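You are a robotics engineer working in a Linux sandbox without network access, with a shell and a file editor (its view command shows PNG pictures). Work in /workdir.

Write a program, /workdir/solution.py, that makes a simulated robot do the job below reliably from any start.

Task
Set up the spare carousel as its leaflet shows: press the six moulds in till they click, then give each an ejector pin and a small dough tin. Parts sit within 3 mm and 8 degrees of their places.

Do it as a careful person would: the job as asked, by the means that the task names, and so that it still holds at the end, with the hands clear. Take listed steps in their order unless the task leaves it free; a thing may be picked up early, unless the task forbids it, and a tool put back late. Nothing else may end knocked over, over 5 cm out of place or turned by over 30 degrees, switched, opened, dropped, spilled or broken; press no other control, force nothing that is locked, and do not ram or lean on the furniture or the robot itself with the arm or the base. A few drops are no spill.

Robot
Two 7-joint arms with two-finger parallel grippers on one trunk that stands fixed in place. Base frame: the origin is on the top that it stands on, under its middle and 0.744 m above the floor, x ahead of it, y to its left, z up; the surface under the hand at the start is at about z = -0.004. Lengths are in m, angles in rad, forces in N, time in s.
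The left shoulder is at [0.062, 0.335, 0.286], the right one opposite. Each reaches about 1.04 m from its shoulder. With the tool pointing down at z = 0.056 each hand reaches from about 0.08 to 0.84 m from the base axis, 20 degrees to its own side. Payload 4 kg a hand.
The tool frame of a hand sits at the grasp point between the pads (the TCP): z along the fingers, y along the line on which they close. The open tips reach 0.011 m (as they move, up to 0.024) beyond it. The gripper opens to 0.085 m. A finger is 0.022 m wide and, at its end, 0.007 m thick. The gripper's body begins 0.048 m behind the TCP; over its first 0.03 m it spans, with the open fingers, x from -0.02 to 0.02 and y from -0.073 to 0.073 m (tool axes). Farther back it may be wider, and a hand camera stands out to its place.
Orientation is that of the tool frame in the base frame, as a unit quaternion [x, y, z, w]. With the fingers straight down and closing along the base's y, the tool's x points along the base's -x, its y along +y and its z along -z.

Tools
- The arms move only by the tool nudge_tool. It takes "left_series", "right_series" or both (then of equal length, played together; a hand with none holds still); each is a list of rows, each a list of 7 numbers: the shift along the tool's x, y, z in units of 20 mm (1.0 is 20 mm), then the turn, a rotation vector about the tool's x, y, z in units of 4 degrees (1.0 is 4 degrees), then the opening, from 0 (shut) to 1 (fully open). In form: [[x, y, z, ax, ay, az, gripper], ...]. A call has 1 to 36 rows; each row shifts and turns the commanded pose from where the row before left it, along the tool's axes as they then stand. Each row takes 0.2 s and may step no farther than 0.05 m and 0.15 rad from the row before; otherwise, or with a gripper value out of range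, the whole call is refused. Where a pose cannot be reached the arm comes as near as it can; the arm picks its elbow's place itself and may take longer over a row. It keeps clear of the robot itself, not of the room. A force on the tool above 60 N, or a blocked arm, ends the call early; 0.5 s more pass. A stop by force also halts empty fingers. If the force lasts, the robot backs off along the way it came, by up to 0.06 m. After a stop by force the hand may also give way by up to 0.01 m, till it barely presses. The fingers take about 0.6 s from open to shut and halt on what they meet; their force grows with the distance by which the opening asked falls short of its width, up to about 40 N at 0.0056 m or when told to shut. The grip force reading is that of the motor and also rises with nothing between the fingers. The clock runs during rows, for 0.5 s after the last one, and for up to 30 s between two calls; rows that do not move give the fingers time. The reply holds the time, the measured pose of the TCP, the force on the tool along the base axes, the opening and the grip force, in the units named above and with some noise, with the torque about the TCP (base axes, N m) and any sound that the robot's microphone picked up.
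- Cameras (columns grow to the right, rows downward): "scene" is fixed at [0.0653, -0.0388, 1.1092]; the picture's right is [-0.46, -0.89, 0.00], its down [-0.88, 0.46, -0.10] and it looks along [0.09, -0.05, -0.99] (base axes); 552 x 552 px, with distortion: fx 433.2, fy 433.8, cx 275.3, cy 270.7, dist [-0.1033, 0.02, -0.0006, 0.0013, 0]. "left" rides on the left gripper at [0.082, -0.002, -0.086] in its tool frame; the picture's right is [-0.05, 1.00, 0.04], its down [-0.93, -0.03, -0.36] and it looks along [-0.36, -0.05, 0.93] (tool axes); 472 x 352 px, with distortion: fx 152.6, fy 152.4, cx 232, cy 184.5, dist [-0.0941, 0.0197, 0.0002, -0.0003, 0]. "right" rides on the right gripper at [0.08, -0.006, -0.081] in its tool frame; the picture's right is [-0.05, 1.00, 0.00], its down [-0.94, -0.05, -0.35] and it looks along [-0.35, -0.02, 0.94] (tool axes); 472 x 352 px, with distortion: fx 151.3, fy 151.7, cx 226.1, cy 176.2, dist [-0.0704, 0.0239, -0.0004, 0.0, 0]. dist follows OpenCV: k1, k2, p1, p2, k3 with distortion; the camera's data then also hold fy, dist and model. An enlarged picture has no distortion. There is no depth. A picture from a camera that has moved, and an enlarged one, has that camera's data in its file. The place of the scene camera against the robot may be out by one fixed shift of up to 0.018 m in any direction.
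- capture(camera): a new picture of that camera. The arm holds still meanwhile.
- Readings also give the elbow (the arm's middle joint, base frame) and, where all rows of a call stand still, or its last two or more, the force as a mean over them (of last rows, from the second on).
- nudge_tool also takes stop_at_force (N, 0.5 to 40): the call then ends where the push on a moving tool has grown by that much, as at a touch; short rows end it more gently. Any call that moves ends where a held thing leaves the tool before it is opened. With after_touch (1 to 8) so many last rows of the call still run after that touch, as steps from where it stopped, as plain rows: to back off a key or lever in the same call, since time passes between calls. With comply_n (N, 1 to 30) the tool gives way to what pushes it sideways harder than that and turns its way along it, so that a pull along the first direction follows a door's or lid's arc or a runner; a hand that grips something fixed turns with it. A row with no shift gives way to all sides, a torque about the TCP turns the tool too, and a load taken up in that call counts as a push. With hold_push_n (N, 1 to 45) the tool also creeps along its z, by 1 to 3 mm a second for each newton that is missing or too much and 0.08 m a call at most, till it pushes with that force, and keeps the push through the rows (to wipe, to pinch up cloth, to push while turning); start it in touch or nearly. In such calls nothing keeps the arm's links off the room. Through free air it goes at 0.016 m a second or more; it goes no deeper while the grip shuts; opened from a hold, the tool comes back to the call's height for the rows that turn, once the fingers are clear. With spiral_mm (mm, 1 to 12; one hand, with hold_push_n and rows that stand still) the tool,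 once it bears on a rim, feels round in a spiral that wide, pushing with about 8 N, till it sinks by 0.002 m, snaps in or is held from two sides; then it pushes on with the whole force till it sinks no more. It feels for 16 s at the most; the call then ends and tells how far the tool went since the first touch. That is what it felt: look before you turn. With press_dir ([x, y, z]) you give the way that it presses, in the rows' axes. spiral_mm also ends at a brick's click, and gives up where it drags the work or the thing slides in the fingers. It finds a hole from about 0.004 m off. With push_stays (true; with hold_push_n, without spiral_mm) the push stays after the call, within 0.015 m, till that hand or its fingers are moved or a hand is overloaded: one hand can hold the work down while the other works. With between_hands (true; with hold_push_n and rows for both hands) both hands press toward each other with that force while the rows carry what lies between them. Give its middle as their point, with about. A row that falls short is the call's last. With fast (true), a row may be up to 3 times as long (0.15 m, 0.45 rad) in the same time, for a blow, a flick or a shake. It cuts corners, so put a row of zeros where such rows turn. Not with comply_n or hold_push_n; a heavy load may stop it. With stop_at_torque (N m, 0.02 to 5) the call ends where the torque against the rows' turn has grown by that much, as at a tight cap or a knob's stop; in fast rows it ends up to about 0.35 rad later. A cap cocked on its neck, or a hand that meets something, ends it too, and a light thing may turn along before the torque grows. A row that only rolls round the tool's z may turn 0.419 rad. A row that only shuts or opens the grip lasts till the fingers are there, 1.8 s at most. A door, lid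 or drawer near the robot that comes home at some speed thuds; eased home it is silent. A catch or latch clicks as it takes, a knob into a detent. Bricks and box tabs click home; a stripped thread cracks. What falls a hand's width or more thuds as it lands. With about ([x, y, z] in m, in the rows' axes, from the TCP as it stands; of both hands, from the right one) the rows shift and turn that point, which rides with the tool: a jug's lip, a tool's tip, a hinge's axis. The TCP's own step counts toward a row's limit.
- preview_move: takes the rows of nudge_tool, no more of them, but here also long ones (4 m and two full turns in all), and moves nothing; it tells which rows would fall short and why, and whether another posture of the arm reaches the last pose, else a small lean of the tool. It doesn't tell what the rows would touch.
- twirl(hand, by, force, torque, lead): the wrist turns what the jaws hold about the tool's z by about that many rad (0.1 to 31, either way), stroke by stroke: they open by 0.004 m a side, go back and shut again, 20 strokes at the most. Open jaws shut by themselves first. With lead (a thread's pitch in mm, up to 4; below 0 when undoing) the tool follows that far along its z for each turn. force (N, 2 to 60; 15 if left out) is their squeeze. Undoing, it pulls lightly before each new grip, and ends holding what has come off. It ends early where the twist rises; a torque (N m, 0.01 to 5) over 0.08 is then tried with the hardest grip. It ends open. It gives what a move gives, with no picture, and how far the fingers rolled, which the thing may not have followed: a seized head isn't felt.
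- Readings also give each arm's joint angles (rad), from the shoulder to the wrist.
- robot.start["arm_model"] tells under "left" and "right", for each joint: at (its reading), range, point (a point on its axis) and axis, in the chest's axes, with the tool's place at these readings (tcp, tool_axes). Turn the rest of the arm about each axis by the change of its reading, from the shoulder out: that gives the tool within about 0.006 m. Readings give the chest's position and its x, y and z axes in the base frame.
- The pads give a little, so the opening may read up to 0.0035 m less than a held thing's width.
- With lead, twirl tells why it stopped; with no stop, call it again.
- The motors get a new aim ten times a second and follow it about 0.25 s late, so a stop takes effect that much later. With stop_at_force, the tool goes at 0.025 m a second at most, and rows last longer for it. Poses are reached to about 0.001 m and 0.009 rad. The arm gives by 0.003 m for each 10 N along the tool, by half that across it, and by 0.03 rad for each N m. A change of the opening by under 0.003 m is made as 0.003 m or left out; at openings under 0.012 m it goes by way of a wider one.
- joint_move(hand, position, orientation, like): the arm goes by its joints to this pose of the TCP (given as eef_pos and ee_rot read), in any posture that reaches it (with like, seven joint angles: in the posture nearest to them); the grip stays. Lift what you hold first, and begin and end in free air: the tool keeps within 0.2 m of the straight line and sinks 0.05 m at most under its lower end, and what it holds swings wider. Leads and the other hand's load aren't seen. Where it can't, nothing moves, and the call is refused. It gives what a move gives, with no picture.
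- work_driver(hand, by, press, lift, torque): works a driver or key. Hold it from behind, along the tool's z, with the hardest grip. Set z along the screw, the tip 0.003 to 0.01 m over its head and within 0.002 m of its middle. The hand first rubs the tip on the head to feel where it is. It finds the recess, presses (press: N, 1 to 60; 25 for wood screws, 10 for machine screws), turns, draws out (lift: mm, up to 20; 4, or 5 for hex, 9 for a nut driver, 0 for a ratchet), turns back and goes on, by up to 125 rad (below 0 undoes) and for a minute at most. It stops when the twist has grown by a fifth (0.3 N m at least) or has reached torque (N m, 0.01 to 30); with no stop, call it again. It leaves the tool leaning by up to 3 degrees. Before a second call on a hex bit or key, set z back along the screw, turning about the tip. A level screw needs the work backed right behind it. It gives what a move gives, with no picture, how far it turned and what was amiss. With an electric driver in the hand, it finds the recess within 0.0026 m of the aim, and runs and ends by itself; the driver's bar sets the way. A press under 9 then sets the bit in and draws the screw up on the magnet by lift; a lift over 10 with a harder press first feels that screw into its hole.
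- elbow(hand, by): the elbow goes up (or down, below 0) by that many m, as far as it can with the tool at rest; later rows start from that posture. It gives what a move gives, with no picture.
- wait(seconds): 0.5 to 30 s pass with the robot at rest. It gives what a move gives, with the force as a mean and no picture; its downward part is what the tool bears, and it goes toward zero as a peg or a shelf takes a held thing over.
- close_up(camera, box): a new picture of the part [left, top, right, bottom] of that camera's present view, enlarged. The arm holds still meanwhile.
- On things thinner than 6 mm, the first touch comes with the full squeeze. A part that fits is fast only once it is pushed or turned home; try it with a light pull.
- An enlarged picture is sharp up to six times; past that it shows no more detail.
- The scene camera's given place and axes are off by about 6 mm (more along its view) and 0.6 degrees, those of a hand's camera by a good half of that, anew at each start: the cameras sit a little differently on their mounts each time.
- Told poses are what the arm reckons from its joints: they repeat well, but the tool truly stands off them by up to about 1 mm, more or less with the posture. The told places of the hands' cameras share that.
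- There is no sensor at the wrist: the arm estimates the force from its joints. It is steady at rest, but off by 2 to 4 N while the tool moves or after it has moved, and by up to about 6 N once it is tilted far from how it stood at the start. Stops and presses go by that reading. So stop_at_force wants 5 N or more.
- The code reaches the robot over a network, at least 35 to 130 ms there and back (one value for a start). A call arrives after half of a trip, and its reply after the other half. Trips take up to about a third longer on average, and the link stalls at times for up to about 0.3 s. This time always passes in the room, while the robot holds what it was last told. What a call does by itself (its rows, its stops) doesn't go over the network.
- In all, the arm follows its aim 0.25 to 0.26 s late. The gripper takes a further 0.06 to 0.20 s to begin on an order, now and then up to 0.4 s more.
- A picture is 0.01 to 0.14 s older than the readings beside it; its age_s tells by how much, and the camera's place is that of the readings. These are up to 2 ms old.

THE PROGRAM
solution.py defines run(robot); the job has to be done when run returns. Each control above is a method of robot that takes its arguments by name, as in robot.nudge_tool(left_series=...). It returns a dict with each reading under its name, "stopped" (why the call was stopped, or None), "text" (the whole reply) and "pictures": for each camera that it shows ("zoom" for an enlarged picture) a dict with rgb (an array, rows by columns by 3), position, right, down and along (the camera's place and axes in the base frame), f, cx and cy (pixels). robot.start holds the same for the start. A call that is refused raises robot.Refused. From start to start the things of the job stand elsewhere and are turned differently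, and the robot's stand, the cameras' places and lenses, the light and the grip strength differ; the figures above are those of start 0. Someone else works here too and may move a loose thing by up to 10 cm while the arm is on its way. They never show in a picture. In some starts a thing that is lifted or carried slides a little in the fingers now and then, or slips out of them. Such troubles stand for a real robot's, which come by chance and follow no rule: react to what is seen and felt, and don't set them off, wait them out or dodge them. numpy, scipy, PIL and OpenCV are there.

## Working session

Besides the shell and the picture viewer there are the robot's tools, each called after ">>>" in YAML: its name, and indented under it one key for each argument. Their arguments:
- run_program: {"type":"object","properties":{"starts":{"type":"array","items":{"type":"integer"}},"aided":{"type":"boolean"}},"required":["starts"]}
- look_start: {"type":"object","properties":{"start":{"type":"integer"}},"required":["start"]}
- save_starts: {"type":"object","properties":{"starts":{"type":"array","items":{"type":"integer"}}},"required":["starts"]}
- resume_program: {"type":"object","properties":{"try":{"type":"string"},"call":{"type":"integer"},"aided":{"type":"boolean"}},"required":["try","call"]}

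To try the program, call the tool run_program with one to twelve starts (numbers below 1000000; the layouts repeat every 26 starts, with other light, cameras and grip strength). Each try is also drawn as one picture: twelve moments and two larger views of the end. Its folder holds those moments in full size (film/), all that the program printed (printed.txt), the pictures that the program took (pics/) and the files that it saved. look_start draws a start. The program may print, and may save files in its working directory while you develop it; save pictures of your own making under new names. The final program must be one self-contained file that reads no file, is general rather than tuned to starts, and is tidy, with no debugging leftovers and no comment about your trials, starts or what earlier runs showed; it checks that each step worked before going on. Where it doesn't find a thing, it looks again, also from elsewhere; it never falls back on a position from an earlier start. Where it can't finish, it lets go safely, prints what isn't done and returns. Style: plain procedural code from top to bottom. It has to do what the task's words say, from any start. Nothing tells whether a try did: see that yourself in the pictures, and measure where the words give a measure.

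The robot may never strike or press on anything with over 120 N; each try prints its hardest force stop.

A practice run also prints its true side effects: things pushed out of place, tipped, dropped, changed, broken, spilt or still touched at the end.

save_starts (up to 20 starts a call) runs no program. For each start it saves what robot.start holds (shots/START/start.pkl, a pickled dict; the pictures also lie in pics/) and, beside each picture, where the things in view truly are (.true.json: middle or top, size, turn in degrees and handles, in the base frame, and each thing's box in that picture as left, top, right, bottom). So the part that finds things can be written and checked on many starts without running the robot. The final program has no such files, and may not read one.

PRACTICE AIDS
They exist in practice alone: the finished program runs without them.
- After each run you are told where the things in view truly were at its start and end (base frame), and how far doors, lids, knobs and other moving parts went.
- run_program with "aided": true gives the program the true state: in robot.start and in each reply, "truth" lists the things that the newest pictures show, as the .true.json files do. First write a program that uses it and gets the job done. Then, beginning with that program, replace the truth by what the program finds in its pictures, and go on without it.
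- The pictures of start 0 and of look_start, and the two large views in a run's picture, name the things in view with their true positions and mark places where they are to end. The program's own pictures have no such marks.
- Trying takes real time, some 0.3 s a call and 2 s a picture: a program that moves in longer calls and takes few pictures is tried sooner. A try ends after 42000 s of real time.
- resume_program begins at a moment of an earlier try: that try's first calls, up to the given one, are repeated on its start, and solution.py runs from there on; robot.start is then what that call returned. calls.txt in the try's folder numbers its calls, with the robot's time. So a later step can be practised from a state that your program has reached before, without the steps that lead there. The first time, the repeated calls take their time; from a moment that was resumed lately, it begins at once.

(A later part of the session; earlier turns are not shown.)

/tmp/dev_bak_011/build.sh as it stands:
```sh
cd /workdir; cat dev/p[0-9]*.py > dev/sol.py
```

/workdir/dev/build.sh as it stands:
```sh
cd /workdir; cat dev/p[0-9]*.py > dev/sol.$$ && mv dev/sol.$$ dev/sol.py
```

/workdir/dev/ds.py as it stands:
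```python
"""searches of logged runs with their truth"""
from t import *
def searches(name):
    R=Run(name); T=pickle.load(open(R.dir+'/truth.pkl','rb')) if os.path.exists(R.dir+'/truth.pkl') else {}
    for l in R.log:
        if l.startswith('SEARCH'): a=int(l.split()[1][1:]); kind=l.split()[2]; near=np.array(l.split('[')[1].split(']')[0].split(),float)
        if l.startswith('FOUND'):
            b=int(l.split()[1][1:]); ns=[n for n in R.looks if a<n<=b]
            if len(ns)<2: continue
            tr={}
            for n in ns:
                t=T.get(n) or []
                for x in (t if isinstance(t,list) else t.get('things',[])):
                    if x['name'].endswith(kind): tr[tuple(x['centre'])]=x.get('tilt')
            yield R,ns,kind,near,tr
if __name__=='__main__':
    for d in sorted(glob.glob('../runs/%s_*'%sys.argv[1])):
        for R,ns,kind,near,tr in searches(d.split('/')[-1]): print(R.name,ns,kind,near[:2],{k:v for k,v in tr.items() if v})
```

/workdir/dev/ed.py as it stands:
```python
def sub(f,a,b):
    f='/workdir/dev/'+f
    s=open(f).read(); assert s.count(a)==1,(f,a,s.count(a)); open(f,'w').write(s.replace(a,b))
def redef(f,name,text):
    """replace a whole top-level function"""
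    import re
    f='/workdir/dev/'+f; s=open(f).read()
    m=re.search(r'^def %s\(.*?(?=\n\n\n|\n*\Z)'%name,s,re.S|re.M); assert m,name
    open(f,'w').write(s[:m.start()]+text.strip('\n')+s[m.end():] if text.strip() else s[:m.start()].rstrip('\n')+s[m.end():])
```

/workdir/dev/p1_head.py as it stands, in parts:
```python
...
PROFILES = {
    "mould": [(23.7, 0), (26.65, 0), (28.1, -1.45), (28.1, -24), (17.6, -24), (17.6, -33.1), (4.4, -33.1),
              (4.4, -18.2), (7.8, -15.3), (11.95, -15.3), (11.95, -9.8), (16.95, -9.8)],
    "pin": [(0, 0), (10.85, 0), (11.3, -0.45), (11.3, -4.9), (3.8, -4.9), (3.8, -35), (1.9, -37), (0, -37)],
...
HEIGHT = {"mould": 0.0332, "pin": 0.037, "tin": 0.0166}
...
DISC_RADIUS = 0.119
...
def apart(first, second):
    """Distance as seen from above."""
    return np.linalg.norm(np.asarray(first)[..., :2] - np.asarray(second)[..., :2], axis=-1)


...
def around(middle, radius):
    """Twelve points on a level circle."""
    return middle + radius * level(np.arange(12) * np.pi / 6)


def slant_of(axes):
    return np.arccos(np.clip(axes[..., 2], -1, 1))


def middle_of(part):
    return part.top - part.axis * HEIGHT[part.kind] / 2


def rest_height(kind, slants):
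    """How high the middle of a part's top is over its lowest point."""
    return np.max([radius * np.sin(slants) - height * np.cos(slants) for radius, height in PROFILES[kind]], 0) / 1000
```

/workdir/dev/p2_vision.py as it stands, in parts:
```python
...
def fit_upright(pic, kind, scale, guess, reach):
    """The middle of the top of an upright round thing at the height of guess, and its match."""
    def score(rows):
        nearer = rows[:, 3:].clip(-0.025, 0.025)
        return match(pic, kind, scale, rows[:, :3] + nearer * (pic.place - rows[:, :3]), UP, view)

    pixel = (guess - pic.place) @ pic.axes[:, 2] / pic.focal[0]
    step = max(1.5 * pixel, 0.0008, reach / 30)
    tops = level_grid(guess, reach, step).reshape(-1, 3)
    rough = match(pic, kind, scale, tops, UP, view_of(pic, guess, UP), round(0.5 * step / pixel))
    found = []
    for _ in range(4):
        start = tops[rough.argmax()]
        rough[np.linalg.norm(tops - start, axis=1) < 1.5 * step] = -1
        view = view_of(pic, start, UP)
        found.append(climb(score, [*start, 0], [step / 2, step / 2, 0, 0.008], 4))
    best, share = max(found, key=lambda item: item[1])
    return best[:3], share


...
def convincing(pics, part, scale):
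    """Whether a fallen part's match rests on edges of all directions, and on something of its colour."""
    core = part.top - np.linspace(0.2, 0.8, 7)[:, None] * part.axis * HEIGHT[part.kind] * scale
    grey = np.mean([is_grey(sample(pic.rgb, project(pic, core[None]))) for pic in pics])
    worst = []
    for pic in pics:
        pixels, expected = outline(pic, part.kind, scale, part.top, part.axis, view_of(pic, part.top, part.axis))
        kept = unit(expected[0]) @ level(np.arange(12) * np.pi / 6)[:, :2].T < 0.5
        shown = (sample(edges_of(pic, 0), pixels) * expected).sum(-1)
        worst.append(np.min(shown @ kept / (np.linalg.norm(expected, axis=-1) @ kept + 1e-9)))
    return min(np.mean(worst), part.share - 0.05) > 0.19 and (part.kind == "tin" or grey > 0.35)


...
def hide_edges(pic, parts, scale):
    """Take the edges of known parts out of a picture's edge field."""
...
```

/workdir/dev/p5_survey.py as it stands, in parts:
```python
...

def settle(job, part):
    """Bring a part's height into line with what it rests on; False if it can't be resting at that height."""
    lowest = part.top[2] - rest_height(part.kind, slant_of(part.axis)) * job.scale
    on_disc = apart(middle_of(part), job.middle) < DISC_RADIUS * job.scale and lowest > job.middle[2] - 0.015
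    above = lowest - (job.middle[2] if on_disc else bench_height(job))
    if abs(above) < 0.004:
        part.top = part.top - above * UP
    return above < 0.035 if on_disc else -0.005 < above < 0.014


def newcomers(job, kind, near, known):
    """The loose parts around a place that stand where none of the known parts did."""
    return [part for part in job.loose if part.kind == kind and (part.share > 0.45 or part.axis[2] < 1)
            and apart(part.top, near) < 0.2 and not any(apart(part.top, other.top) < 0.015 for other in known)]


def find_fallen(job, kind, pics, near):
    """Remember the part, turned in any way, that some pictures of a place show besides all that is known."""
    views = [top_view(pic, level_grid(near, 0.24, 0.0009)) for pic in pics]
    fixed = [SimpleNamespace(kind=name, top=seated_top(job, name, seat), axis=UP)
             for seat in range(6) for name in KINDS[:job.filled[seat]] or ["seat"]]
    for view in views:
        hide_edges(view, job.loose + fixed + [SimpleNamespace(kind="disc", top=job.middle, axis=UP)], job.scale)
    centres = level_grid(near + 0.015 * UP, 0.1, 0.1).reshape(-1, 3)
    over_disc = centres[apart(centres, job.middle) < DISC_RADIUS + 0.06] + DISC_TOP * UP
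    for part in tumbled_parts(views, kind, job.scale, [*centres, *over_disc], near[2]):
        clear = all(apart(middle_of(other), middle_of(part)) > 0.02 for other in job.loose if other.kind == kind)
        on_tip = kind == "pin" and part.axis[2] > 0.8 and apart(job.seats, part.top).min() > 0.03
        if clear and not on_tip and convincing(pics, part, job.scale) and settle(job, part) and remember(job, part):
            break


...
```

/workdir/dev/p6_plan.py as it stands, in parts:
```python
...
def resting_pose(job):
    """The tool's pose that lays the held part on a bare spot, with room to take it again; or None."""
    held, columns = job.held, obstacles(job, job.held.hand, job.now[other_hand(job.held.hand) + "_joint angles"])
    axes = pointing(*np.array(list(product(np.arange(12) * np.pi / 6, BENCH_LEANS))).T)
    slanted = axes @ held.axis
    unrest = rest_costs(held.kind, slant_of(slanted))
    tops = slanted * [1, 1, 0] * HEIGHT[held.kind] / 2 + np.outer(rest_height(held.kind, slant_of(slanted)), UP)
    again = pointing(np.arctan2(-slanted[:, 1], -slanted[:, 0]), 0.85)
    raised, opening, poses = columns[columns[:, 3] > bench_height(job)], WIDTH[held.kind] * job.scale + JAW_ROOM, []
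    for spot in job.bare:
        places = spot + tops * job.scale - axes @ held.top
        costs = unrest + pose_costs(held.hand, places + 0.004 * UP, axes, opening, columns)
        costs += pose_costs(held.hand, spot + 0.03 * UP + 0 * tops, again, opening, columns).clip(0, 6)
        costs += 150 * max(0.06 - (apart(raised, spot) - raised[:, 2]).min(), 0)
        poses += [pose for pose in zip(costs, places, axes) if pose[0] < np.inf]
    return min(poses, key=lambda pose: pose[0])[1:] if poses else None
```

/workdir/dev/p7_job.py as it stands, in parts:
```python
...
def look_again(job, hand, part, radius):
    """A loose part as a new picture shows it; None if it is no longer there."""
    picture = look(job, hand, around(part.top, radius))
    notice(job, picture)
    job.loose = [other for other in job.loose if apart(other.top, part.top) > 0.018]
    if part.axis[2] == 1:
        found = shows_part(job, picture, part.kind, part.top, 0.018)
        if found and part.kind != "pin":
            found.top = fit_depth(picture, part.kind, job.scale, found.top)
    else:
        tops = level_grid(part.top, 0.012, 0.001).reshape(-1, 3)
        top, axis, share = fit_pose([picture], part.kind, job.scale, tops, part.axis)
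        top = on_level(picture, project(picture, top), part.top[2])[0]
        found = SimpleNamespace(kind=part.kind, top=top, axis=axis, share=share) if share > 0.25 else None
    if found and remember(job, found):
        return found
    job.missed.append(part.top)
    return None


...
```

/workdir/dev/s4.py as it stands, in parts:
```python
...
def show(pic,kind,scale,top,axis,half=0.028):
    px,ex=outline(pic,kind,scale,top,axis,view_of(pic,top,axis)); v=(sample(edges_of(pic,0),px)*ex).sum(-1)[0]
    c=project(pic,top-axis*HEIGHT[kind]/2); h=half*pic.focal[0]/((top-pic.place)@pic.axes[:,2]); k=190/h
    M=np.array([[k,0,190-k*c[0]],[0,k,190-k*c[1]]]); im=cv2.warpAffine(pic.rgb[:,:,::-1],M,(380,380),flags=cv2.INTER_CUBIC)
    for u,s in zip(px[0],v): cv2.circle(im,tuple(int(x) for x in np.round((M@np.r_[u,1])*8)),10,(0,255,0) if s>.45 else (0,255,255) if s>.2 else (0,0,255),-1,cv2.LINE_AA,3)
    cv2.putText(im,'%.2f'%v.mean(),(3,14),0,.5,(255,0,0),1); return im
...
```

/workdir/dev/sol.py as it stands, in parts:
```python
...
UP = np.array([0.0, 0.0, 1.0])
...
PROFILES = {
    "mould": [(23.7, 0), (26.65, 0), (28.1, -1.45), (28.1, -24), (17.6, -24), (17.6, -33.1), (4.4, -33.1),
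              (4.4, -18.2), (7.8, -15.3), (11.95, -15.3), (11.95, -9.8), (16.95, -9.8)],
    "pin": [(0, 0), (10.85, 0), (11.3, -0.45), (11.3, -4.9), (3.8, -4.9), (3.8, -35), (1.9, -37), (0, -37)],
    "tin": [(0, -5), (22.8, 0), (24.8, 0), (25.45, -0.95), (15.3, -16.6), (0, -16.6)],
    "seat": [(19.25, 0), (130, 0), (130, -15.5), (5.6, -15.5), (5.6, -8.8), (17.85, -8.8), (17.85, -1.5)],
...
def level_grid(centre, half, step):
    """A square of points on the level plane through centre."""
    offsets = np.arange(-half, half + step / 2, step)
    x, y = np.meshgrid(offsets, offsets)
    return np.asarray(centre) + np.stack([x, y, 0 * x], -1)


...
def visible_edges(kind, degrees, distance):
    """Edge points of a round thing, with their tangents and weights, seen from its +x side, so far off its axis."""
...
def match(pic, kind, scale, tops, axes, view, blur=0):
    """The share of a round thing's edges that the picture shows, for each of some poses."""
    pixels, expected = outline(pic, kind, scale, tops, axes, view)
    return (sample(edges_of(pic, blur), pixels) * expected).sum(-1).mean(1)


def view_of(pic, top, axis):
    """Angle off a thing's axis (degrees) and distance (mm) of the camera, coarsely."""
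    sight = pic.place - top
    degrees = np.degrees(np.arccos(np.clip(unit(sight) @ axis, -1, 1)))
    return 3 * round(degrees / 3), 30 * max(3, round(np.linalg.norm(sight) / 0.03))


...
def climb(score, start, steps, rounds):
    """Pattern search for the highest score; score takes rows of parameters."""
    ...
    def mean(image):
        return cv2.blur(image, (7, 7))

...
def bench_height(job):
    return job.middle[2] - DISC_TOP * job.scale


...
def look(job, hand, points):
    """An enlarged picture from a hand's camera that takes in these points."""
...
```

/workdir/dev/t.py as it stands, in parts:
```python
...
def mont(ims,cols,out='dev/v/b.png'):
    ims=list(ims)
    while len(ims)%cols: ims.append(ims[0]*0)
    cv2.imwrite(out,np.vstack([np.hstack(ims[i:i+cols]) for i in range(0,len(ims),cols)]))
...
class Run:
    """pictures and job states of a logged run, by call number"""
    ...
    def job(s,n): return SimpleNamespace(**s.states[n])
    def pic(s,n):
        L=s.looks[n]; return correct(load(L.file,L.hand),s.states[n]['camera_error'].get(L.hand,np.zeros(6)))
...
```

```bash
cd /workdir/dev; cat t.py show.py s4.py ev.py ed.py; ls ../runs | tail -20
```

```text
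import sys,json,glob,os,time,pickle
sys.path.insert(0,'/workdir/dev'); os.system('sh /workdir/dev/build.sh')
import sol as S
from sol import *
np.set_printoptions(precision=4,suppress=True,linewidth=170)
def load(f,hand=None):
    f=f[:-4] if f.endswith('.png') else f
    c=json.load(open(f+'.json')); c['rgb']=cv2.imread(f+'.png')[:,:,::-1].copy(); p=as_picture(c,hand); p.name=f.split('/')[-1]; return p
def draw(pic,kind,scale,top,axis=UP,im=None,k=2,col=(0,0,255)):
    if im is None: im=cv2.resize(pic.rgb[:,:,::-1],None,fx=k,fy=k,interpolation=cv2.INTER_CUBIC)
    pts,*_=visible_edges(kind,*view_of(pic,top,axis)); ac=unit(np.cross(axis,pic.place-top)); F=np.stack([np.cross(ac,axis),ac,axis])
    for u in project(pic,top+scale*pts@F): cv2.circle(im,tuple(int(x) for x in np.round(((u+.5)*k-.5)*8)),6,col,-1,cv2.LINE_AA,3)
    return im
def mont(ims,cols,out='dev/v/b.png'):
    ims=list(ims)
    while len(ims)%cols: ims.append(ims[0]*0)
    cv2.imwrite(out,np.vstack([np.hstack(ims[i:i+cols]) for i in range(0,len(ims),cols)]))
import re
class Run:
    """pictures and job states of a logged run, by call number"""
    def __init__(s,name):
        s.dir=d='/workdir/runs/'+name; s.name=name
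        s.states=pickle.load(open(d+'/states.pkl','rb')); s.log=open(d+'/printed.txt').read().split('\n')
        files=sorted(glob.glob(d+'/pics/*_zoom.png'),key=lambda f:int(f.split('/')[-1].split('_')[0]))
        s.looks={}; hand=None; kind=None; k=0
        for i,l in enumerate(s.log):
            m=re.match(r'   #\d+ \d+ ([lr]) ',l)
            if m: hand={'l':'left','r':'right'}[m[1]]
            if l.startswith('PLAN'): kind=l.split()[2]; m=re.search(r'seat (\d)',l); seat=int(m[1]) if m else None
            m=re.match(r'   #(\d+) look',l)
            if m:
                what=s.log[i+1].split()[0] if not s.log[i+1].startswith('   #') else ''
                s.looks[int(m[1])]=SimpleNamespace(n=int(m[1]),file=files[k] if k<len(files) else None,hand=hand,kind=kind,what=what,seat=seat if kind else None,line=s.log[i+1]); k+=1
    def job(s,n): return SimpleNamespace(**s.states[n])
    def pic(s,n):
        L=s.looks[n]; return correct(load(L.file,L.hand),s.states[n]['camera_error'].get(L.hand,np.zeros(6)))
def truth(start):
    T={}
    for s in [start]+[int(x) for x in os.listdir('/workdir/shots') if int(x)%26==start%26]:
        for f in glob.glob(f'/workdir/shots/{s}/pics/*.true.json'):
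            for t in json.load(open(f))['things']:
                k=t['name'].split()[-1]; c=np.array(t['centre'])
                if not any(apart(c,o)<0.012 for o in T.get(k,[])): T.setdefault(k,[]).append(c)
    return T
from t import *
ims=[]
for a in sys.argv[2:]:
    if 'start' in a: R=Run(a); continue
    im=cv2.imread(R.looks[int(a)].file); cv2.putText(im,R.name+' #'+a,(3,14),0,0.5,(0,0,255),1); ims.append(cv2.resize(im,(472,352)))
mont(ims,int(sys.argv[1]),'/workdir/dev/v/b.png')
from ds import *
ims=[]
def show(pic,kind,scale,top,axis,half=0.028):
    px,ex=outline(pic,kind,scale,top,axis,view_of(pic,top,axis)); v=(sample(edges_of(pic,0),px)*ex).sum(-1)[0]
    c=project(pic,top-axis*HEIGHT[kind]/2); h=half*pic.focal[0]/((top-pic.place)@pic.axes[:,2]); k=190/h
    M=np.array([[k,0,190-k*c[0]],[0,k,190-k*c[1]]]); im=cv2.warpAffine(pic.rgb[:,:,::-1],M,(380,380),flags=cv2.INTER_CUBIC)
    for u,s in zip(px[0],v): cv2.circle(im,tuple(int(x) for x in np.round((M@np.r_[u,1])*8)),10,(0,255,0) if s>.45 else (0,255,255) if s>.2 else (0,0,255),-1,cv2.LINE_AA,3)
    cv2.putText(im,'%.2f'%v.mean(),(3,14),0,.5,(255,0,0),1); return im
if __name__=='__main__':
  for r,ns,top,mid in (('012_start20',(337,339,341,347),(0.6235,0.154,0.009),(0.613,0.172,0.004)),('012_start10',(415,417,419,429),(0.291,-0.177,0.057),(0.277,-0.191,0.052)),('012_start13',(346,349,352,342),(0.096,-0.193,0.007),(0.084,-0.183,0.002))):
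    R=Run(r); job=R.job(ns[0]); pics=[R.pic(n) for n in ns]; top=np.array(top); axis=unit(top-mid)
    top,axis,sh=fit_pose(pics[:3],'pin',job.scale,top,axis); print(top,axis,sh,np.degrees(slant_of(axis)))
    for p in pics:
        t,a,s=fit_pose([p],'pin',job.scale,level_grid(top,0.003,0.0005).reshape(-1,3),axis); ims.append(show(p,'pin',job.scale,t,a))
  mont(ims,4,'/workdir/dev/v/b.png')
"""events of logged runs: python3 dev/ev.py 010 [start]"""
import sys,glob,re
for d in sorted(glob.glob('/workdir/runs/%s_start%s'%(sys.argv[1],sys.argv[2] if len(sys.argv)>2 else '*')),key=lambda d:int(d.split('start')[1])):
    print('==',d.split('/')[-1]); plan=''; last=None; rep=0
    for l in open(d+'/printed.txt').read().split('\n'):
        out=None
        if l.startswith('PLAN'):
            plan=re.sub(r'\[\d, .*?\] ','',l)[5:]; plan=re.sub(r'(\.\d\d\d)\d','\\1',plan)
            if 'NONE' in l: out=l[:200]
        elif l.startswith('   #'):
            m=re.search(r"q3 \S+ (\[.*)",l)
            if m and not re.fullmatch(r"\[('heard: snap'|'stopped in row.{0,7}force'|, )*\]",m[1]): out=l.split()[0]+' '+' '.join(l.split()[2:4])+' '+m[1][:170]
        elif l.startswith(('TAKE FAILED','PUT FAILED')): out=' '.join(l.split()[:3])+'  <- '+plan
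        elif l.startswith('  AGAIN GONE'): out='gone'
        elif l.strip() and not l.startswith(('  AGAIN','AIM','SEATED','EXPLORED','LOOSE','  .','=====')): out=l[:150]
        if out: print('  ',out)
def sub(f,a,b):
    f='/workdir/dev/'+f
    s=open(f).read(); assert s.count(a)==1,(f,a,s.count(a)); open(f,'w').write(s.replace(a,b))
def redef(f,name,text):
    """replace a whole top-level function"""
    import re
    f='/workdir/dev/'+f; s=open(f).read()
    m=re.search(r'^def %s\(.*?(?=\n\n\n|\n*\Z)'%name,s,re.S|re.M); assert m,name
    open(f,'w').write(s[:m.start()]+text.strip('\n')+s[m.end():] if text.strip() else s[:m.start()].rstrip('\n')+s[m.end():])
011_start10
011_start11
011_start12
011_start13
011_start14
011_start2
011_start4
011_start5
011_start6
012_start1
012_start10
012_start12
012_start13
012_start20
012_start3
013_start10
013_start12
013_start13
013_start20
013_start3
```

```bash
cd /workdir; python3 dev/ev.py 013 10 | cut -c1-260 | tail -60
```

```text
   gone
   TAKE FAILED #357  <- #348 mould left [ 0.297 -0.037  0.030]  seat 3 tilt -0 lean -0 cost 0.42 0.8s
   SEARCH #357 mould [ 0.2972 -0.0374  0.1341]
     TUMBLED 60.2s 0.60 [297. -40.  50.] [0. 0. 1.] 0.59 [297. -40.  51.] [-0. -0.  1.]
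   FOUND #364 mould 89,-109(0.27)
   gone
   TAKE FAILED #368  <- #364 mould left [ 0.089 -0.109  0.031] [0.05 0.04 1.  ] seat 3 tilt -3 lean 0 cost 0.15 0.6s
   SEARCH #368 mould [ 0.0901 -0.1092  0.1367]
     TUMBLED 51.8s 0.51 [  90. -104.   -9.] [-0.07  0.09 -0.99] 0.51 [  92. -104.   -8.] [-0.02  0.1  -0.99]
   FOUND #375 mould 93,-106(0.49 ax[ 0.02 -0.02 -1.  ])
   gone
   TAKE FAILED #389  <- #375 mould right [ 0.093  -0.106 -0.004 ] [ 0.02 -0.02 -1.  ] seat None tilt -19 lean 160 cost 16.55 0.8s
   SEARCH #389 mould [ 0.096  -0.1065  0.1233]
     TUMBLED 44.6s 0.30 [ -7. -13.  -7.] [0.02 0.86 0.52] 0.26 [-7. -2. 47.] [0.01 0.95 0.3 ]
   FOUND #401 mould 96,-57(0.38)
   gone
   TAKE FAILED #405  <- #401 mould left [ 0.096 -0.057  0.030]  seat 3 tilt -12 lean -12 cost 0.35 0.7s
   SEARCH #405 mould [ 0.097  -0.0609  0.1355]
     TUMBLED 57.3s 0.52 [ 97. -55.  -8.] [ 0.06 -0.02 -1.  ] 0.52 [ 97. -55.  -8.] [ 0.06 -0.02 -1.  ]
   FOUND #412 mould 97,-55(0.52 ax[ 0.06 -0.02 -1.  ])
   REST #422 [0.552  0.1566 0.0385] tilt 40 axis [ 0.74 -0.43 -0.52]
   SEARCH #428 mould [0.5526 0.1561 0.1288]
   Traceback (most recent call last):
     File "solution.py", line 1549, in run
       _run(Proxy())
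       ~~~~^^^^^^^^^
     File "solution.py", line 1433, in run
       if not fill(job, kind):
              ~~~~^^^^^^^^^^^
     File "solution.py", line 1501, in fill
       r = _fill(job, kind)
     File "solution.py", line 1420, in fill
       carry_out(job, plan)
       ~~~~~~~~~^^^^^^^^^^^
     File "solution.py", line 1399, in carry_out
       search(job, kind, here, others)
       ~~~~~~^^^^^^^^^^^^^^^^^^^^^^^^^
     File "solution.py", line 1466, in g
       r = f(*a, **k)
     File "solution.py", line 1016, in search
       parts = list(filter(None, (shows_part(job, pic, kind, seated_top(job, kind, seat), 0.002) for pic in pics)))
     File "solution.py", line 1016, in <genexpr>
       parts = list(filter(None, (shows_part(job, pic, kind, seated_top(job, kind, seat), 0.002) for pic in pics)))
                                  ~~~~~~~~~~^^^^^^^^^^^^^^^^^^^^^^^^^^^^^^^^^^^^^^^^^^^^^^^^^^^^
     File "solution.py", line 970, in shows_part
       top, share = fit_upright(picture, kind, job.scale, top, reach)
                    ~~~~~~~~~~~^^^^^^^^^^^^^^^^^^^^^^^^^^^^^^^^^^^^^^
     File "solution.py", line 1466, in g
       r = f(*a, **k)
     File "solution.py", line 273, in fit_upright
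       rough = match(pic, kind, scale, tops, UP, view_of(pic, guess, UP), round(0.5 * step / pixel))
     File "solution.py", line 233, in match
       return (sample(edges_of(pic, blur), pixels) * expected).sum(-1).mean(1)
                      ~~~~~~~~^^^^^^^^^^^
     File "solution.py", line 180, in edges_of
       pic.edges[blur] = cv2.GaussianBlur(edges_of(pic, 0), (0, 0), blur) if blur else edge_field(pic.rgb)
                         ~~~~~~~~~~~~~~~~^^^^^^^^^^^^^^^^^^^^^^^^^^^^^^^^
   cv2.error: OpenCV(4.12.0) /io/opencv/modules/imgproc/src/smooth.dispatch.cpp:293: error: (-215:Assertion failed) ksize.width > 0 && ksize.width % 2 ==
   CRASH
   END #437
```

```bash
cd /workdir; grep -n "" runs/013_start10/printed.txt | sed -n '/#412 /,$p' | cut -c1-250 | head -70; cd dev; python3 -c "
from t import *
R=Run('013_start10'); print([n for n in R.looks if n>400])"
```

```text
470:   #412 look
471:  TUMBLED 57.3s 0.52 [ 97. -55.  -8.] [ 0.06 -0.02 -1.  ] 0.52 [ 97. -55.  -8.] [ 0.06 -0.02 -1.  ]
472:FOUND #412 mould 97,-55(0.52 ax[ 0.06 -0.02 -1.  ])
473:PLAN #412 mould [1, 1, 1, 0, 0, 1] left [ 0.0974 -0.0551 -0.0081] [ 0.06 -0.02 -1.  ] seat None tilt -17 lean 160 cost 16.83 0.9s
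474:   #413 1069 l nudge n2 d[0. 0. 0.] g74.1  -> [ 0.0721 -0.0636  0.24  ] F[0.5, -0.3, -1.4] op 74.1/0 q3 -0.01 
475:   #414 1074 l jm [ 0.1047 -0.076   0.1195] q [ 1.4   0.66  0.    1.61 -0.09  1.16 -0.34] -> [ 0.1043 -0.0762  0.1192] F[1.6, 1.0, -0.3] op 74.1/0 q3 -0.04 
476:   #415 look
477:  AGAIN d [-2.6324  3.2012  0.    ] [-0. -0. -1.] 0.54
478:   #416 1077 l nudge n6 d[-7.  -3.9 50.5] g74.1  -> [ 0.0979 -0.0542  0.0737] F[-0.1, -1.5, -1.9] op 74.1/0 q3 -0.06 
479:   #417 1078 l nudge n5 d[ 5.8  1.3 17.5] g74.1 {'stop_at_force': 6} -> [ 0.096  -0.0559  0.0548] F[-0.5, -0.6, -1.8] op 74.1/0 q3 -0.06 
480:   #418 look
481:  AGAIN d [-0.5748 -0.105   0.    ] [ 0.01 -0.02 -1.  ] 0.28
482:   #419 1080 l nudge n2 d[ 4.2 -0.6 16. ] g74.1  -> [ 0.0961 -0.0548  0.0386] F[0.3, -0.4, -0.7] op 74.1/0 q3 -0.05 
483:   #420 1082 l nudge n5 d[ 5.6 -0.1 17.5] g74.1 {'stop_at_force': 6} -> [ 0.0962 -0.0551  0.0202] F[0.5, -0.6, -0.1] op 74.1/0 q3 -0.05 
484:   #421 1083 l nudge n2 d[0. 0. 0.] g47.1  -> [ 0.0964 -0.0552  0.0203] F[0.6, -0.8, 0.2] op 57.7/46 q3 -0.05 
485:   #422 1085 l nudge n7 d[-30.1   0.4 -93.7] g47.1  -> [ 0.0962 -0.0548  0.1188] F[0.5, -1.3, -1.8] op 57.7/46 q3 -0.05 
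486:REST #422 [0.552  0.1566 0.0385] tilt 40 axis [ 0.74 -0.43 -0.52]
487:   #423 1089 l jm [0.3885 0.039  0.1056] q [ 0.77  0.46 -0.03  2.08  0.29  0.37 -0.35] -> [0.3883 0.0394 0.1055] F[0.4, -2.3, -0.9] op 57.7/47 q3 -0.01 
488:   #424 1092 l jm [0.472  0.1848 0.1605] q [ 0.19  0.3   0.    2.45  0.67 -0.35 -0.38] -> [0.4722 0.1852 0.1605] F[0.7, 0.9, -0.6] op 57.7/47 q3 -0.02 
489:   #425 1093 l jm [0.552  0.1566 0.1305] q [ 0.23  0.5   0.    2.23  0.63 -0.32 -0.38] -> [0.552  0.1563 0.1302] F[0.9, 0.6, -1.1] op 57.7/46 q3 -0.02 
490:   #426 1098 l nudge n24 d[-60.4  -0.2  71.7] g47.1 {'stop_at_force': 5} -> [0.5522 0.156  0.0367] F[1.8, -1.6, -0.3] op 57.7/46 q3 0.15 
491:   #427 1100 l nudge n2 d[0. 0. 0.] g74.1  -> [0.552  0.156  0.0366] F[2.0, -1.7, 0.1] op 74.1/0 q3 0.15 
492:   #428 1102 l nudge n5 d[ 59.3   0.4 -70.3] g74.1  -> [0.5526 0.1561 0.1288] F[2.6, -2.1, -1.1] op 74.1/0 q3 -0.00 
493:SEARCH #428 mould [0.5526 0.1561 0.1288]
494:   #429 1108 l jm [0.4791 0.2042 0.27  ] q [0.29 0.34 0.   1.56 0.   1.24 1.65] -> [0.4791 0.204  0.2699] F[0.0, -1.0, -1.2] op 74.1/0 q3 -0.03 
495:   #430 1110 l jm [0.5616 0.1794 0.24  ] q [0.29 0.56 0.   1.31 0.   1.27 1.65] -> [0.5616 0.1799 0.2394] F[1.5, -1.0, -0.8] op 74.1/0 q3 -0.03 
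496:   #431 1111 l nudge n2 d[0. 0. 0.] g85.0  -> [0.5613 0.179  0.2395] F[0.8, -1.3, -1.2] op 84.6/0 q3 -0.03 
497:   #432 look
498:   #433 1117 l jm [0.529  0.1644 0.24  ] q [0.34 0.5  0.   1.42 0.   1.23 0.  ] -> [0.5293 0.1642 0.2398] F[0.1, -1.2, -1.0] op 84.6/0 q3 -0.01 
499:   #434 look
500:   #435 1122 l jm [0.4652 0.1648 0.27  ] q [ 0.39  0.34  0.    1.56 -0.    1.24 -1.65] -> [0.465  0.1649 0.2699] F[2.0, -0.7, -1.8] op 84.6/0 q3 0.01 
501:   #436 1124 l jm [0.545  0.1323 0.24  ] q [ 0.39  0.56  0.    1.31 -0.    1.27 -1.65] -> [0.5448 0.1322 0.2396] F[0.8, -1.3, 0.0] op 84.6/0 q3 0.02 
502:   #437 look
503:Traceback (most recent call last):
504:  File "solution.py", line 1549, in run
505:    _run(Proxy())
506:    ~~~~^^^^^^^^^
507:  File "solution.py", line 1433, in run
508:    if not fill(job, kind):
509:           ~~~~^^^^^^^^^^^
510:  File "solution.py", line 1501, in fill
511:    r = _fill(job, kind)
512:  File "solution.py", line 1420, in fill
513:    carry_out(job, plan)
514:    ~~~~~~~~~^^^^^^^^^^^
515:  File "solution.py", line 1399, in carry_out
516:    search(job, kind, here, others)
517:    ~~~~~~^^^^^^^^^^^^^^^^^^^^^^^^^
518:  File "solution.py", line 1466, in g
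519:    r = f(*a, **k)
520:  File "solution.py", line 1016, in search
521:    parts = list(filter(None, (shows_part(job, pic, kind, seated_top(job, kind, seat), 0.002) for pic in pics)))
522:  File "solution.py", line 1016, in <genexpr>
523:    parts = list(filter(None, (shows_part(job, pic, kind, seated_top(job, kind, seat), 0.002) for pic in pics)))
524:                               ~~~~~~~~~~^^^^^^^^^^^^^^^^^^^^^^^^^^^^^^^^^^^^^^^^^^^^^^^^^^^^
525:  File "solution.py", line 970, in shows_part
526:    top, share = fit_upright(picture, kind, job.scale, top, reach)
527:                 ~~~~~~~~~~~^^^^^^^^^^^^^^^^^^^^^^^^^^^^^^^^^^^^^^
528:  File "solution.py", line 1466, in g
529:    r = f(*a, **k)
530:  File "solution.py", line 273, in fit_upright
531:    rough = match(pic, kind, scale, tops, UP, view_of(pic, guess, UP), round(0.5 * step / pixel))
532:  File "solution.py", line 233, in match
533:    return (sample(edges_of(pic, blur), pixels) * expected).sum(-1).mean(1)
534:                   ~~~~~~~~^^^^^^^^^^^
535:  File "solution.py", line 180, in edges_of
536:    pic.edges[blur] = cv2.GaussianBlur(edges_of(pic, 0), (0, 0), blur) if blur else edge_field(pic.rgb)
537:                      ~~~~~~~~~~~~~~~~^^^^^^^^^^^^^^^^^^^^^^^^^^^^^^^^
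538:cv2.error: OpenCV(4.12.0) /io/opencv/modules/imgproc/src/smooth.dispatch.cpp:293: error: (-215:Assertion failed) ksize.width > 0 && ksize.width % 2 == 1 && ksize.height > 0 && ksize.height % 2 == 1 in function 'createGaussianKernels'
539:
[401, 404, 408, 410, 412, 415, 418, 432, 434, 437]
```

```bash
cd /workdir/dev; python3 show.py 3 013_start10 415 418 412 432 434 437; grep -n "LOOSE" ../runs/013_start10/printed.txt | cut -c1-600
```

```text
95:LOOSE mould 65,139(0.65) 28,-131(0.61) 296,169(0.52) 296,37(0.53) 369,68(0.55) 191,124(0.59) | pin 445,188(0.54) 471,131(0.56) 208,11(0.80) 123,-109(0.57) 162,-171(0.50) 153,-247(0.58) | tin 385,-340(0.65) 405,-416(0.72) 279,-363(0.69) 284,-464(0.73) 180,-391(0.58) 199,-475(0.70)
```

View /workdir/dev/v/b.png

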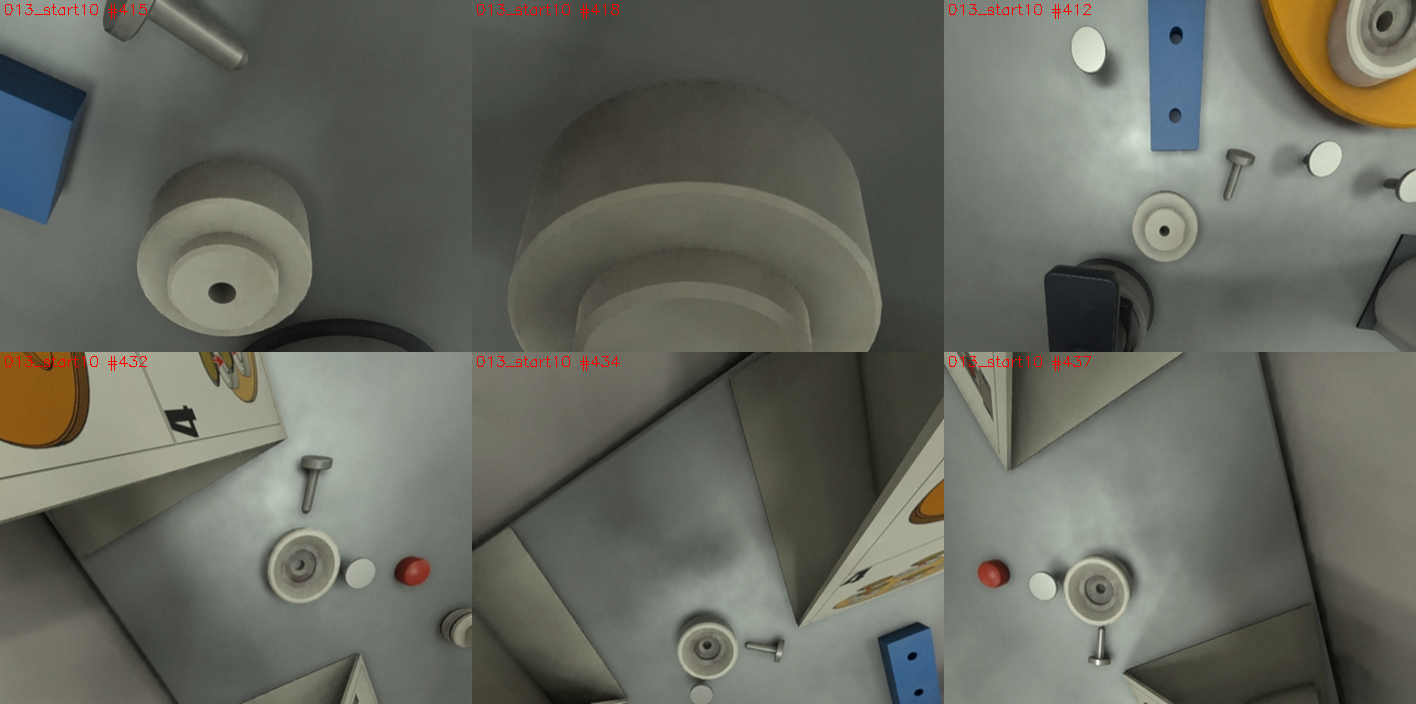

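```bash
cd /workdir/dev; cat > u1.py <<'EOF'
from s4 import *
from scipy.optimize import minimize
sets=[]
for r,ns,top in (('013_start10',(408,410,412,415,418),(0.096,-0.054)),('013_start12',(312,314,317,321),None),('013_start10',(164,166,168),None)):
    R=Run(r); ns=[n for n in ns if n in R.looks]; job=R.job(ns[0]); print(r,ns,bench_height(job),job.scale,[l for l in R.log if 'FOUND' in l][:9])
EOF
python3 u1.py | cut -c1-1500; python3 ev.py 013 12 | cut -c1-200 | head -40
```

```text
013_start10 [408, 410, 412, 415, 418] -0.004939528208950328 1.0702397557990648 ['FOUND #168 mould 65,139(0.65) 296,169(0.52) 296,37(0.53) 191,124(0.59) 89,-109(0.27)', 'FOUND #186 mould 65,139(0.65) 296,169(0.52) 191,124(0.59) 89,-109(0.27) 291,-40(0.39)', 'FOUND #312 mould 89,-109(0.27) 302,-42(0.39)', 'FOUND #324 mould 89,-109(0.27) 301,-42(0.39)', 'FOUND #336 mould 89,-109(0.27) 290,-43(0.39)', 'FOUND #348 mould 89,-109(0.27) 297,-37(0.40)', 'FOUND #364 mould 89,-109(0.27)', 'FOUND #375 mould 93,-106(0.49 ax[ 0.02 -0.02 -1.  ])', 'FOUND #401 mould 96,-57(0.38)']
013_start12 [312, 314, 317, 321] -0.003431886818421194 0.9604455058048298 ['FOUND #178 mould 141,96(0.51) 579,57(0.57) 302,29(0.57) 251,-87(0.52) 223,-26(0.56)', 'FOUND #192 mould 579,57(0.57) 165,-75(0.55) 251,-87(0.56) 142,96(0.58) 302,29(0.62)', 'FOUND #317 mould 142,96(0.58) 615,127(0.56 ax[-0.01 -0.   -1.  ])']
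013_start10 [164, 166, 168] -0.004939528208950328 1.0702397557990648 ['FOUND #168 mould 65,139(0.65) 296,169(0.52) 296,37(0.53) 191,124(0.59) 89,-109(0.27)', 'FOUND #186 mould 65,139(0.65) 296,169(0.52) 191,124(0.59) 89,-109(0.27) 291,-40(0.39)', 'FOUND #312 mould 89,-109(0.27) 302,-42(0.39)', 'FOUND #324 mould 89,-109(0.27) 301,-42(0.39)', 'FOUND #336 mould 89,-109(0.27) 290,-43(0.39)', 'FOUND #348 mould 89,-109(0.27) 297,-37(0.40)', 'FOUND #364 mould 89,-109(0.27)', 'FOUND #375 mould 93,-106(0.49 ax[ 0.02 -0.02 -1.  ])', 'FOUND #401 mould 96,-57(0.38)']
== 013_start12
   HOME PRESS #160 True
   #171 l jm ['heard: thud', 'stopped (left hand): the held thing left the tool; the commanded pose is now the measured one']
   TRAVEL FAILED #171 left [ 0.2189 -0.2722  0.1254]
   PUT FAILED #171  <- #160 mould left [0.370 0.080 0.028]  seat 3 tilt -0 lean -0 cost 0.00 2.1s
   SEARCH #171 mould [ 0.2323 -0.0994  0.1482]
   FOUND #178 mould 141,96(0.51) 579,57(0.57) 302,29(0.57) 251,-87(0.52) 223,-26(0.56)
   gone
   TAKE FAILED #185  <- #178 mould left [ 0.223 -0.026  0.028]  seat 3 tilt -0 lean -0 cost 0.00 3.5s
   SEARCH #185 mould [ 0.2222 -0.026   0.1241]
   FOUND #192 mould 579,57(0.57) 165,-75(0.55) 251,-87(0.56) 142,96(0.58) 302,29(0.62)
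   HOME PRESS #236 True
   HOME PRESS #299 True
   #309 l nudge ['stopped in row 6 (left hand): the held thing left the tool; the commanded pose is now the measured one']
   TAKE FAILED #309  <- #299 mould left [0.579 0.057 0.028]  seat 4 tilt 12 lean 12 cost 0.22 0.9s
   SEARCH #309 mould [0.5768 0.0611 0.1089]
     TUMBLED 57.6s 0.56 [616. 127.  -5.] [-0.01 -0.   -1.  ] 0.55 [616. 127.  -4.] [ 0.01 -0.01 -1.  ]
   FOUND #317 mould 142,96(0.58) 615,127(0.56 ax[-0.01 -0.   -1.  ])
   gone
   TAKE FAILED #325  <- #317 mould left [ 0.615  0.127 -0.003] [-0.01 -0.   -1.  ] seat None tilt -30 lean 150 cost 24.10 1.1s
   SEARCH #325 mould [0.613  0.1189 0.114 ]
   Traceback (most recent call last):
     File "solution.py", line 1549, in run
       _run(Proxy())
       ~~~~^^^^^^^^^
     File "solution.py", line 1433, in run
       if not fill(job, kind):
              ~~~~^^^^^^^^^^^
     File "solution.py", line 1501, in fill
       r = _fill(job, kind)
     File "solution.py", line 1420, in fill
       carry_out(job, plan)
       ~~~~~~~~~^^^^^^^^^^^
     File "solution.py", line 1399, in carry_out
       search(job, kind, here, others)
       ~~~~~~^^^^^^^^^^^^^^^^^^^^^^^^^
     File "solution.py", line 1466, in g
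       r = f(*a, **k)
     File "solution.py", line 1016, in search
       parts = list(filter(None, (shows_part(job, pic, kind, seated_top(job, kind, seat), 0.002) for pic in pics)))
```

```bash
cd /workdir/dev; cat > u1.py <<'EOF'
from s4 import *
sets=[]
for r,ns,top in (('013_start10',(408,410,412,415,418),(0.096,-0.054)),('013_start12',(312,314,317,321),(0.615,0.127))):
    R=Run(r); job=R.job(ns[0]); sets.append(([R.pic(n) for n in ns],job.scale,np.r_[top,bench_height(job)]))
def prof(x):
    R,h,r,H,c,c2,hole=x
    return [(23.7, 0), (26.65, 0), (R, -1.45), (R, -h+c),(R-c,-h), (r, -h), (r, -H+c2),(r-c2,-H), (hole, -H),
              (hole, -18.2), (7.8, -15.3), (11.95, -15.3), (11.95, -9.8), (16.95, -9.8)]
def score(x,out=None):
    S.PROFILES['mould']=prof(x); visible_edges.cache_clear(); v=[]
    for pics,scale,top in sets:
        for p in pics:
            tops=level_grid(top,0.005,0.0005).reshape(-1,3); view=view_of(p,top,-UP)
            t=tops[match(p,'mould',scale,tops,-UP,view,1).argmax()]
            t,s=climb(lambda rows: match(p,'mould',scale,rows,-UP,view),t,[0.0003,0.0003,0],3); v.append(s)
            if out is not None: out.append(show(p,'mould',scale,t,-UP,0.04)); print(t,s)
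    return np.mean(v)
x=np.array([28.1,24,17.6,33.1,1,1.2,4.4]); best=score(x); print(best)
for step in (0.6,0.3,0.3,0.15):
    for i in range(7):
        for sg in (1,-1):
            while True:
                y=x.copy(); y[i]+=sg*step; s=score(y)
                if s<=best: break
                x,best=y,s
    print(x,best)
o=[]; score(x,o); mont(o,5,'/workdir/dev/v/b.png')
EOF
time python3 u1.py
```

```text
0.4680309603741048
[28.1 25.8 17.  33.1  1.   1.2  4.4] 0.546193713948234
[28.1 25.5 17.3 33.1  1.   1.2  4.1] 0.5599297957778463
[28.1 25.5 17.3 33.1  1.   1.2  4.1] 0.5599297957778463
[28.1  25.65 17.3  33.1   0.85  1.2   4.25] 0.5615317920765894
[ 0.0961 -0.0548 -0.0049] 0.5099283278288171
[ 0.0963 -0.0553 -0.0049] 0.5997433063207086
[ 0.0969 -0.055  -0.0049] 0.622312754751107
[ 0.0961 -0.0542 -0.0049] 0.6043110267965737
[ 0.0956 -0.0542 -0.0049] 0.320015332605129
[ 0.6152  0.1268 -0.0034] 0.5950646963841377
[ 0.6158  0.1268 -0.0034] 0.5730607952632486
[ 0.6157  0.127  -0.0034] 0.6307494410758733
[ 0.6149  0.1266 -0.0034] 0.5986004476637099
real	0m50.514s
user	0m47.392s
sys	0m3.870s
```

View /workdir/dev/v/b.png

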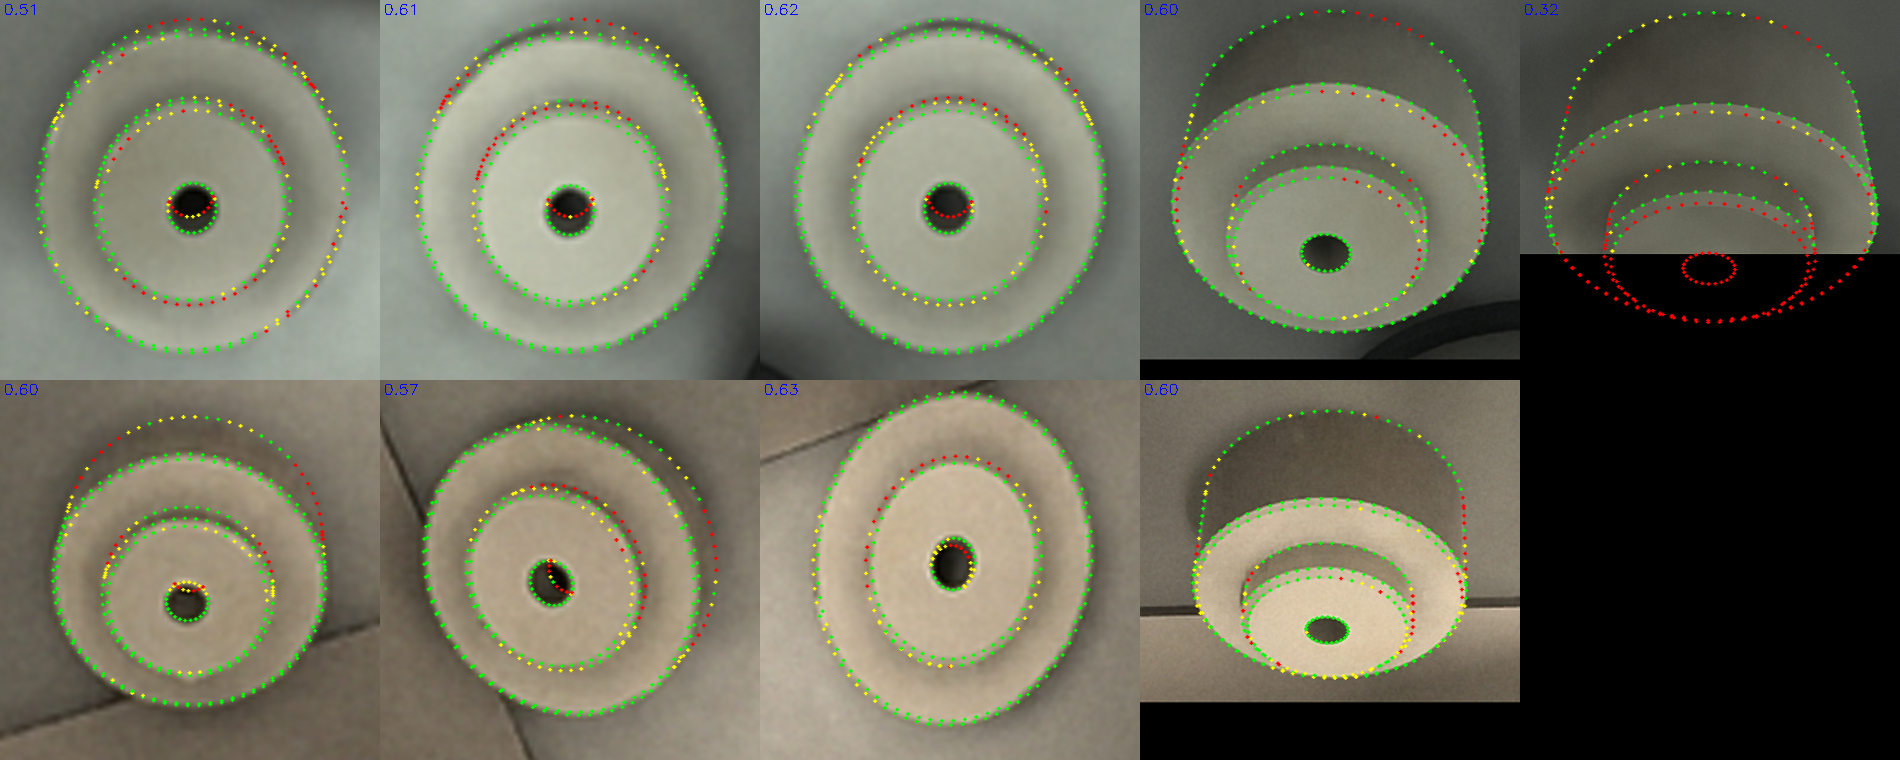

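```bash
cd /workdir/dev; python3 rg.py '013_start1[02]' 2>&1 | tail -12; cat > e.py <<'EOF'
from ed import *
sub('p1_head.py','''[(23.7, 0), (26.65, 0), (28.1, -1.45), (28.1, -24), (17.6, -24), (17.6, -33.1), (4.4, -33.1),
              (4.4, -18.2), (7.8, -15.3), (11.95, -15.3), (11.95, -9.8), (16.95, -9.8)],''','''[(23.7, 0), (26.65, 0), (28.1, -1.45), (28.1, -24.5), (27.2, -25.5), (17.3, -25.5), (17.3, -31.9),
              (16.1, -33.1), (4.3, -33.1), (4.4, -18.2), (7.8, -15.3), (11.95, -15.3), (11.95, -9.8), (16.95, -9.8)],''')
sub('p2_vision.py','pixel = (guess - pic.place) @ pic.axes[:, 2] / pic.focal[0]','pixel = max((guess - pic.place) @ pic.axes[:, 2], 0.05) / pic.focal[0]')
sub('p7_job.py','picture = look(job, hand, around(part.top, radius))','''foot = part.top - part.axis * HEIGHT[part.kind] * job.scale * (part.axis[2] < 1)
    picture = look(job, hand, [around(part.top, radius), around(foot, 0.035)])''')
redef('p5_survey.py','settle','''
def settle(job, part):
    """Bring a part's pose into line with what it rests on; False if it is unlikely to rest at that height."""
    if part.axis[2] > 0.995:
        part.axis = UP
    lowest = part.top[2] - rest_height(part.kind, slant_of(part.axis)) * job.scale
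    on_disc = apart(middle_of(part), job.middle) < DISC_RADIUS * job.scale and lowest > job.middle[2] - 0.015
    above = lowest - (job.middle[2] if on_disc else bench_height(job))
    if -0.007 < above < 0.004:
        part.top = part.top - above * UP
    if on_disc:
        return above < 0.035
    return -0.007 < above < (0.035 if part.share > 0.4 else 0.014)
''')
sub('p5_survey.py','''    for view in views:
        hide_edges(view, job.loose + fixed +''','''    sure = [part for part in job.loose if is_sure(part)]
    for view in views:
        hide_edges(view, sure + fixed +''')
sub('p5_survey.py','''> 0.02 for other in job.loose if other.kind == kind)''','''> 0.02 for other in sure if other.kind == kind)''')
redef('p5_survey.py','newcomers','''
def is_sure(part):
    return part.share > 0.45 or part.axis[2] < 1


def newcomers(job, kind, near, known):
    """The loose parts around a place that stand where none of the known parts did."""
    return [part for part in job.loose if part.kind == kind and is_sure(part) and apart(part.top, near) < 0.2
            and not any(apart(part.top, other.top) < 0.015 for other in known)]
''')
sub('p2_vision.py','''    return min(np.mean(worst), part.share - 0.05) > 0.19 and (part.kind == "tin" or grey > 0.35)''','''    enough = part.share > (0.24 if part.kind == "pin" else 0.33)
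    return enough and np.mean(worst) > 0.19 and (part.kind == "tin" or grey > 0.35)''')
sub('p6_plan.py','''        costs += 150 * max(0.06 - (apart(raised, spot) - raised[:, 2]).min(), 0)
''','''        for landing in (spot[None], spot - 0.06 * slanted):
            costs += 100 * (0.06 - (apart(landing[:, None], raised) - raised[:, 2]).min(1)).clip(0)
''')
sub('p6_plan.py','with room to take it again; or None.','with room to topple and to be taken again; or None.')
EOF
python3 e.py;  python3 rg.py '013_start1[02]' 2>&1 | tail -12
```

```text
('mould', 'AGAIN1') 13 old [0.6  0.61 0.65 0.68 0.68] new [0.6  0.61 0.65 0.68 0.68] dz [-0.75 -0.6  -0.25  0.3   0.75] pat [0.16 0.16 0.19 0.2  0.21]
('mould', 'AGAIN2') 12 old [0.58 0.59 0.62 0.67 0.67] new [0.58 0.59 0.63 0.67 0.68] dz [-0.5  -0.5   0.    0.34  0.75] pat [0.15 0.16 0.18 0.2  0.2 ]
('mould', 'SEATED') 5 old [0.6  0.6  0.66 0.68 0.68] new [0.6  0.61 0.66 0.68 0.68] dz [1.   1.05 1.25 1.45 1.5 ] pat [0.16 0.16 0.19 0.2  0.2 ]
('mould', 'AGAIN1') 13 old [0.6  0.61 0.65 0.68 0.68] new [0.6  0.61 0.65 0.68 0.68] dz [-0.75 -0.6  -0.25  0.15  0.75] pat [0.16 0.16 0.19 0.2  0.21]
('mould', 'AGAIN2') 12 old [0.58 0.59 0.62 0.67 0.67] new [0.58 0.59 0.63 0.68 0.68] dz [-0.5  -0.5   0.    0.34  0.75] pat [0.15 0.16 0.18 0.2  0.2 ]
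('mould', 'SEATED') 5 old [0.6  0.6  0.66 0.68 0.68] new [0.6  0.6  0.66 0.68 0.69] dz [1.   1.05 1.25 1.25 1.25] pat [0.16 0.16 0.19 0.2  0.2 ]
```

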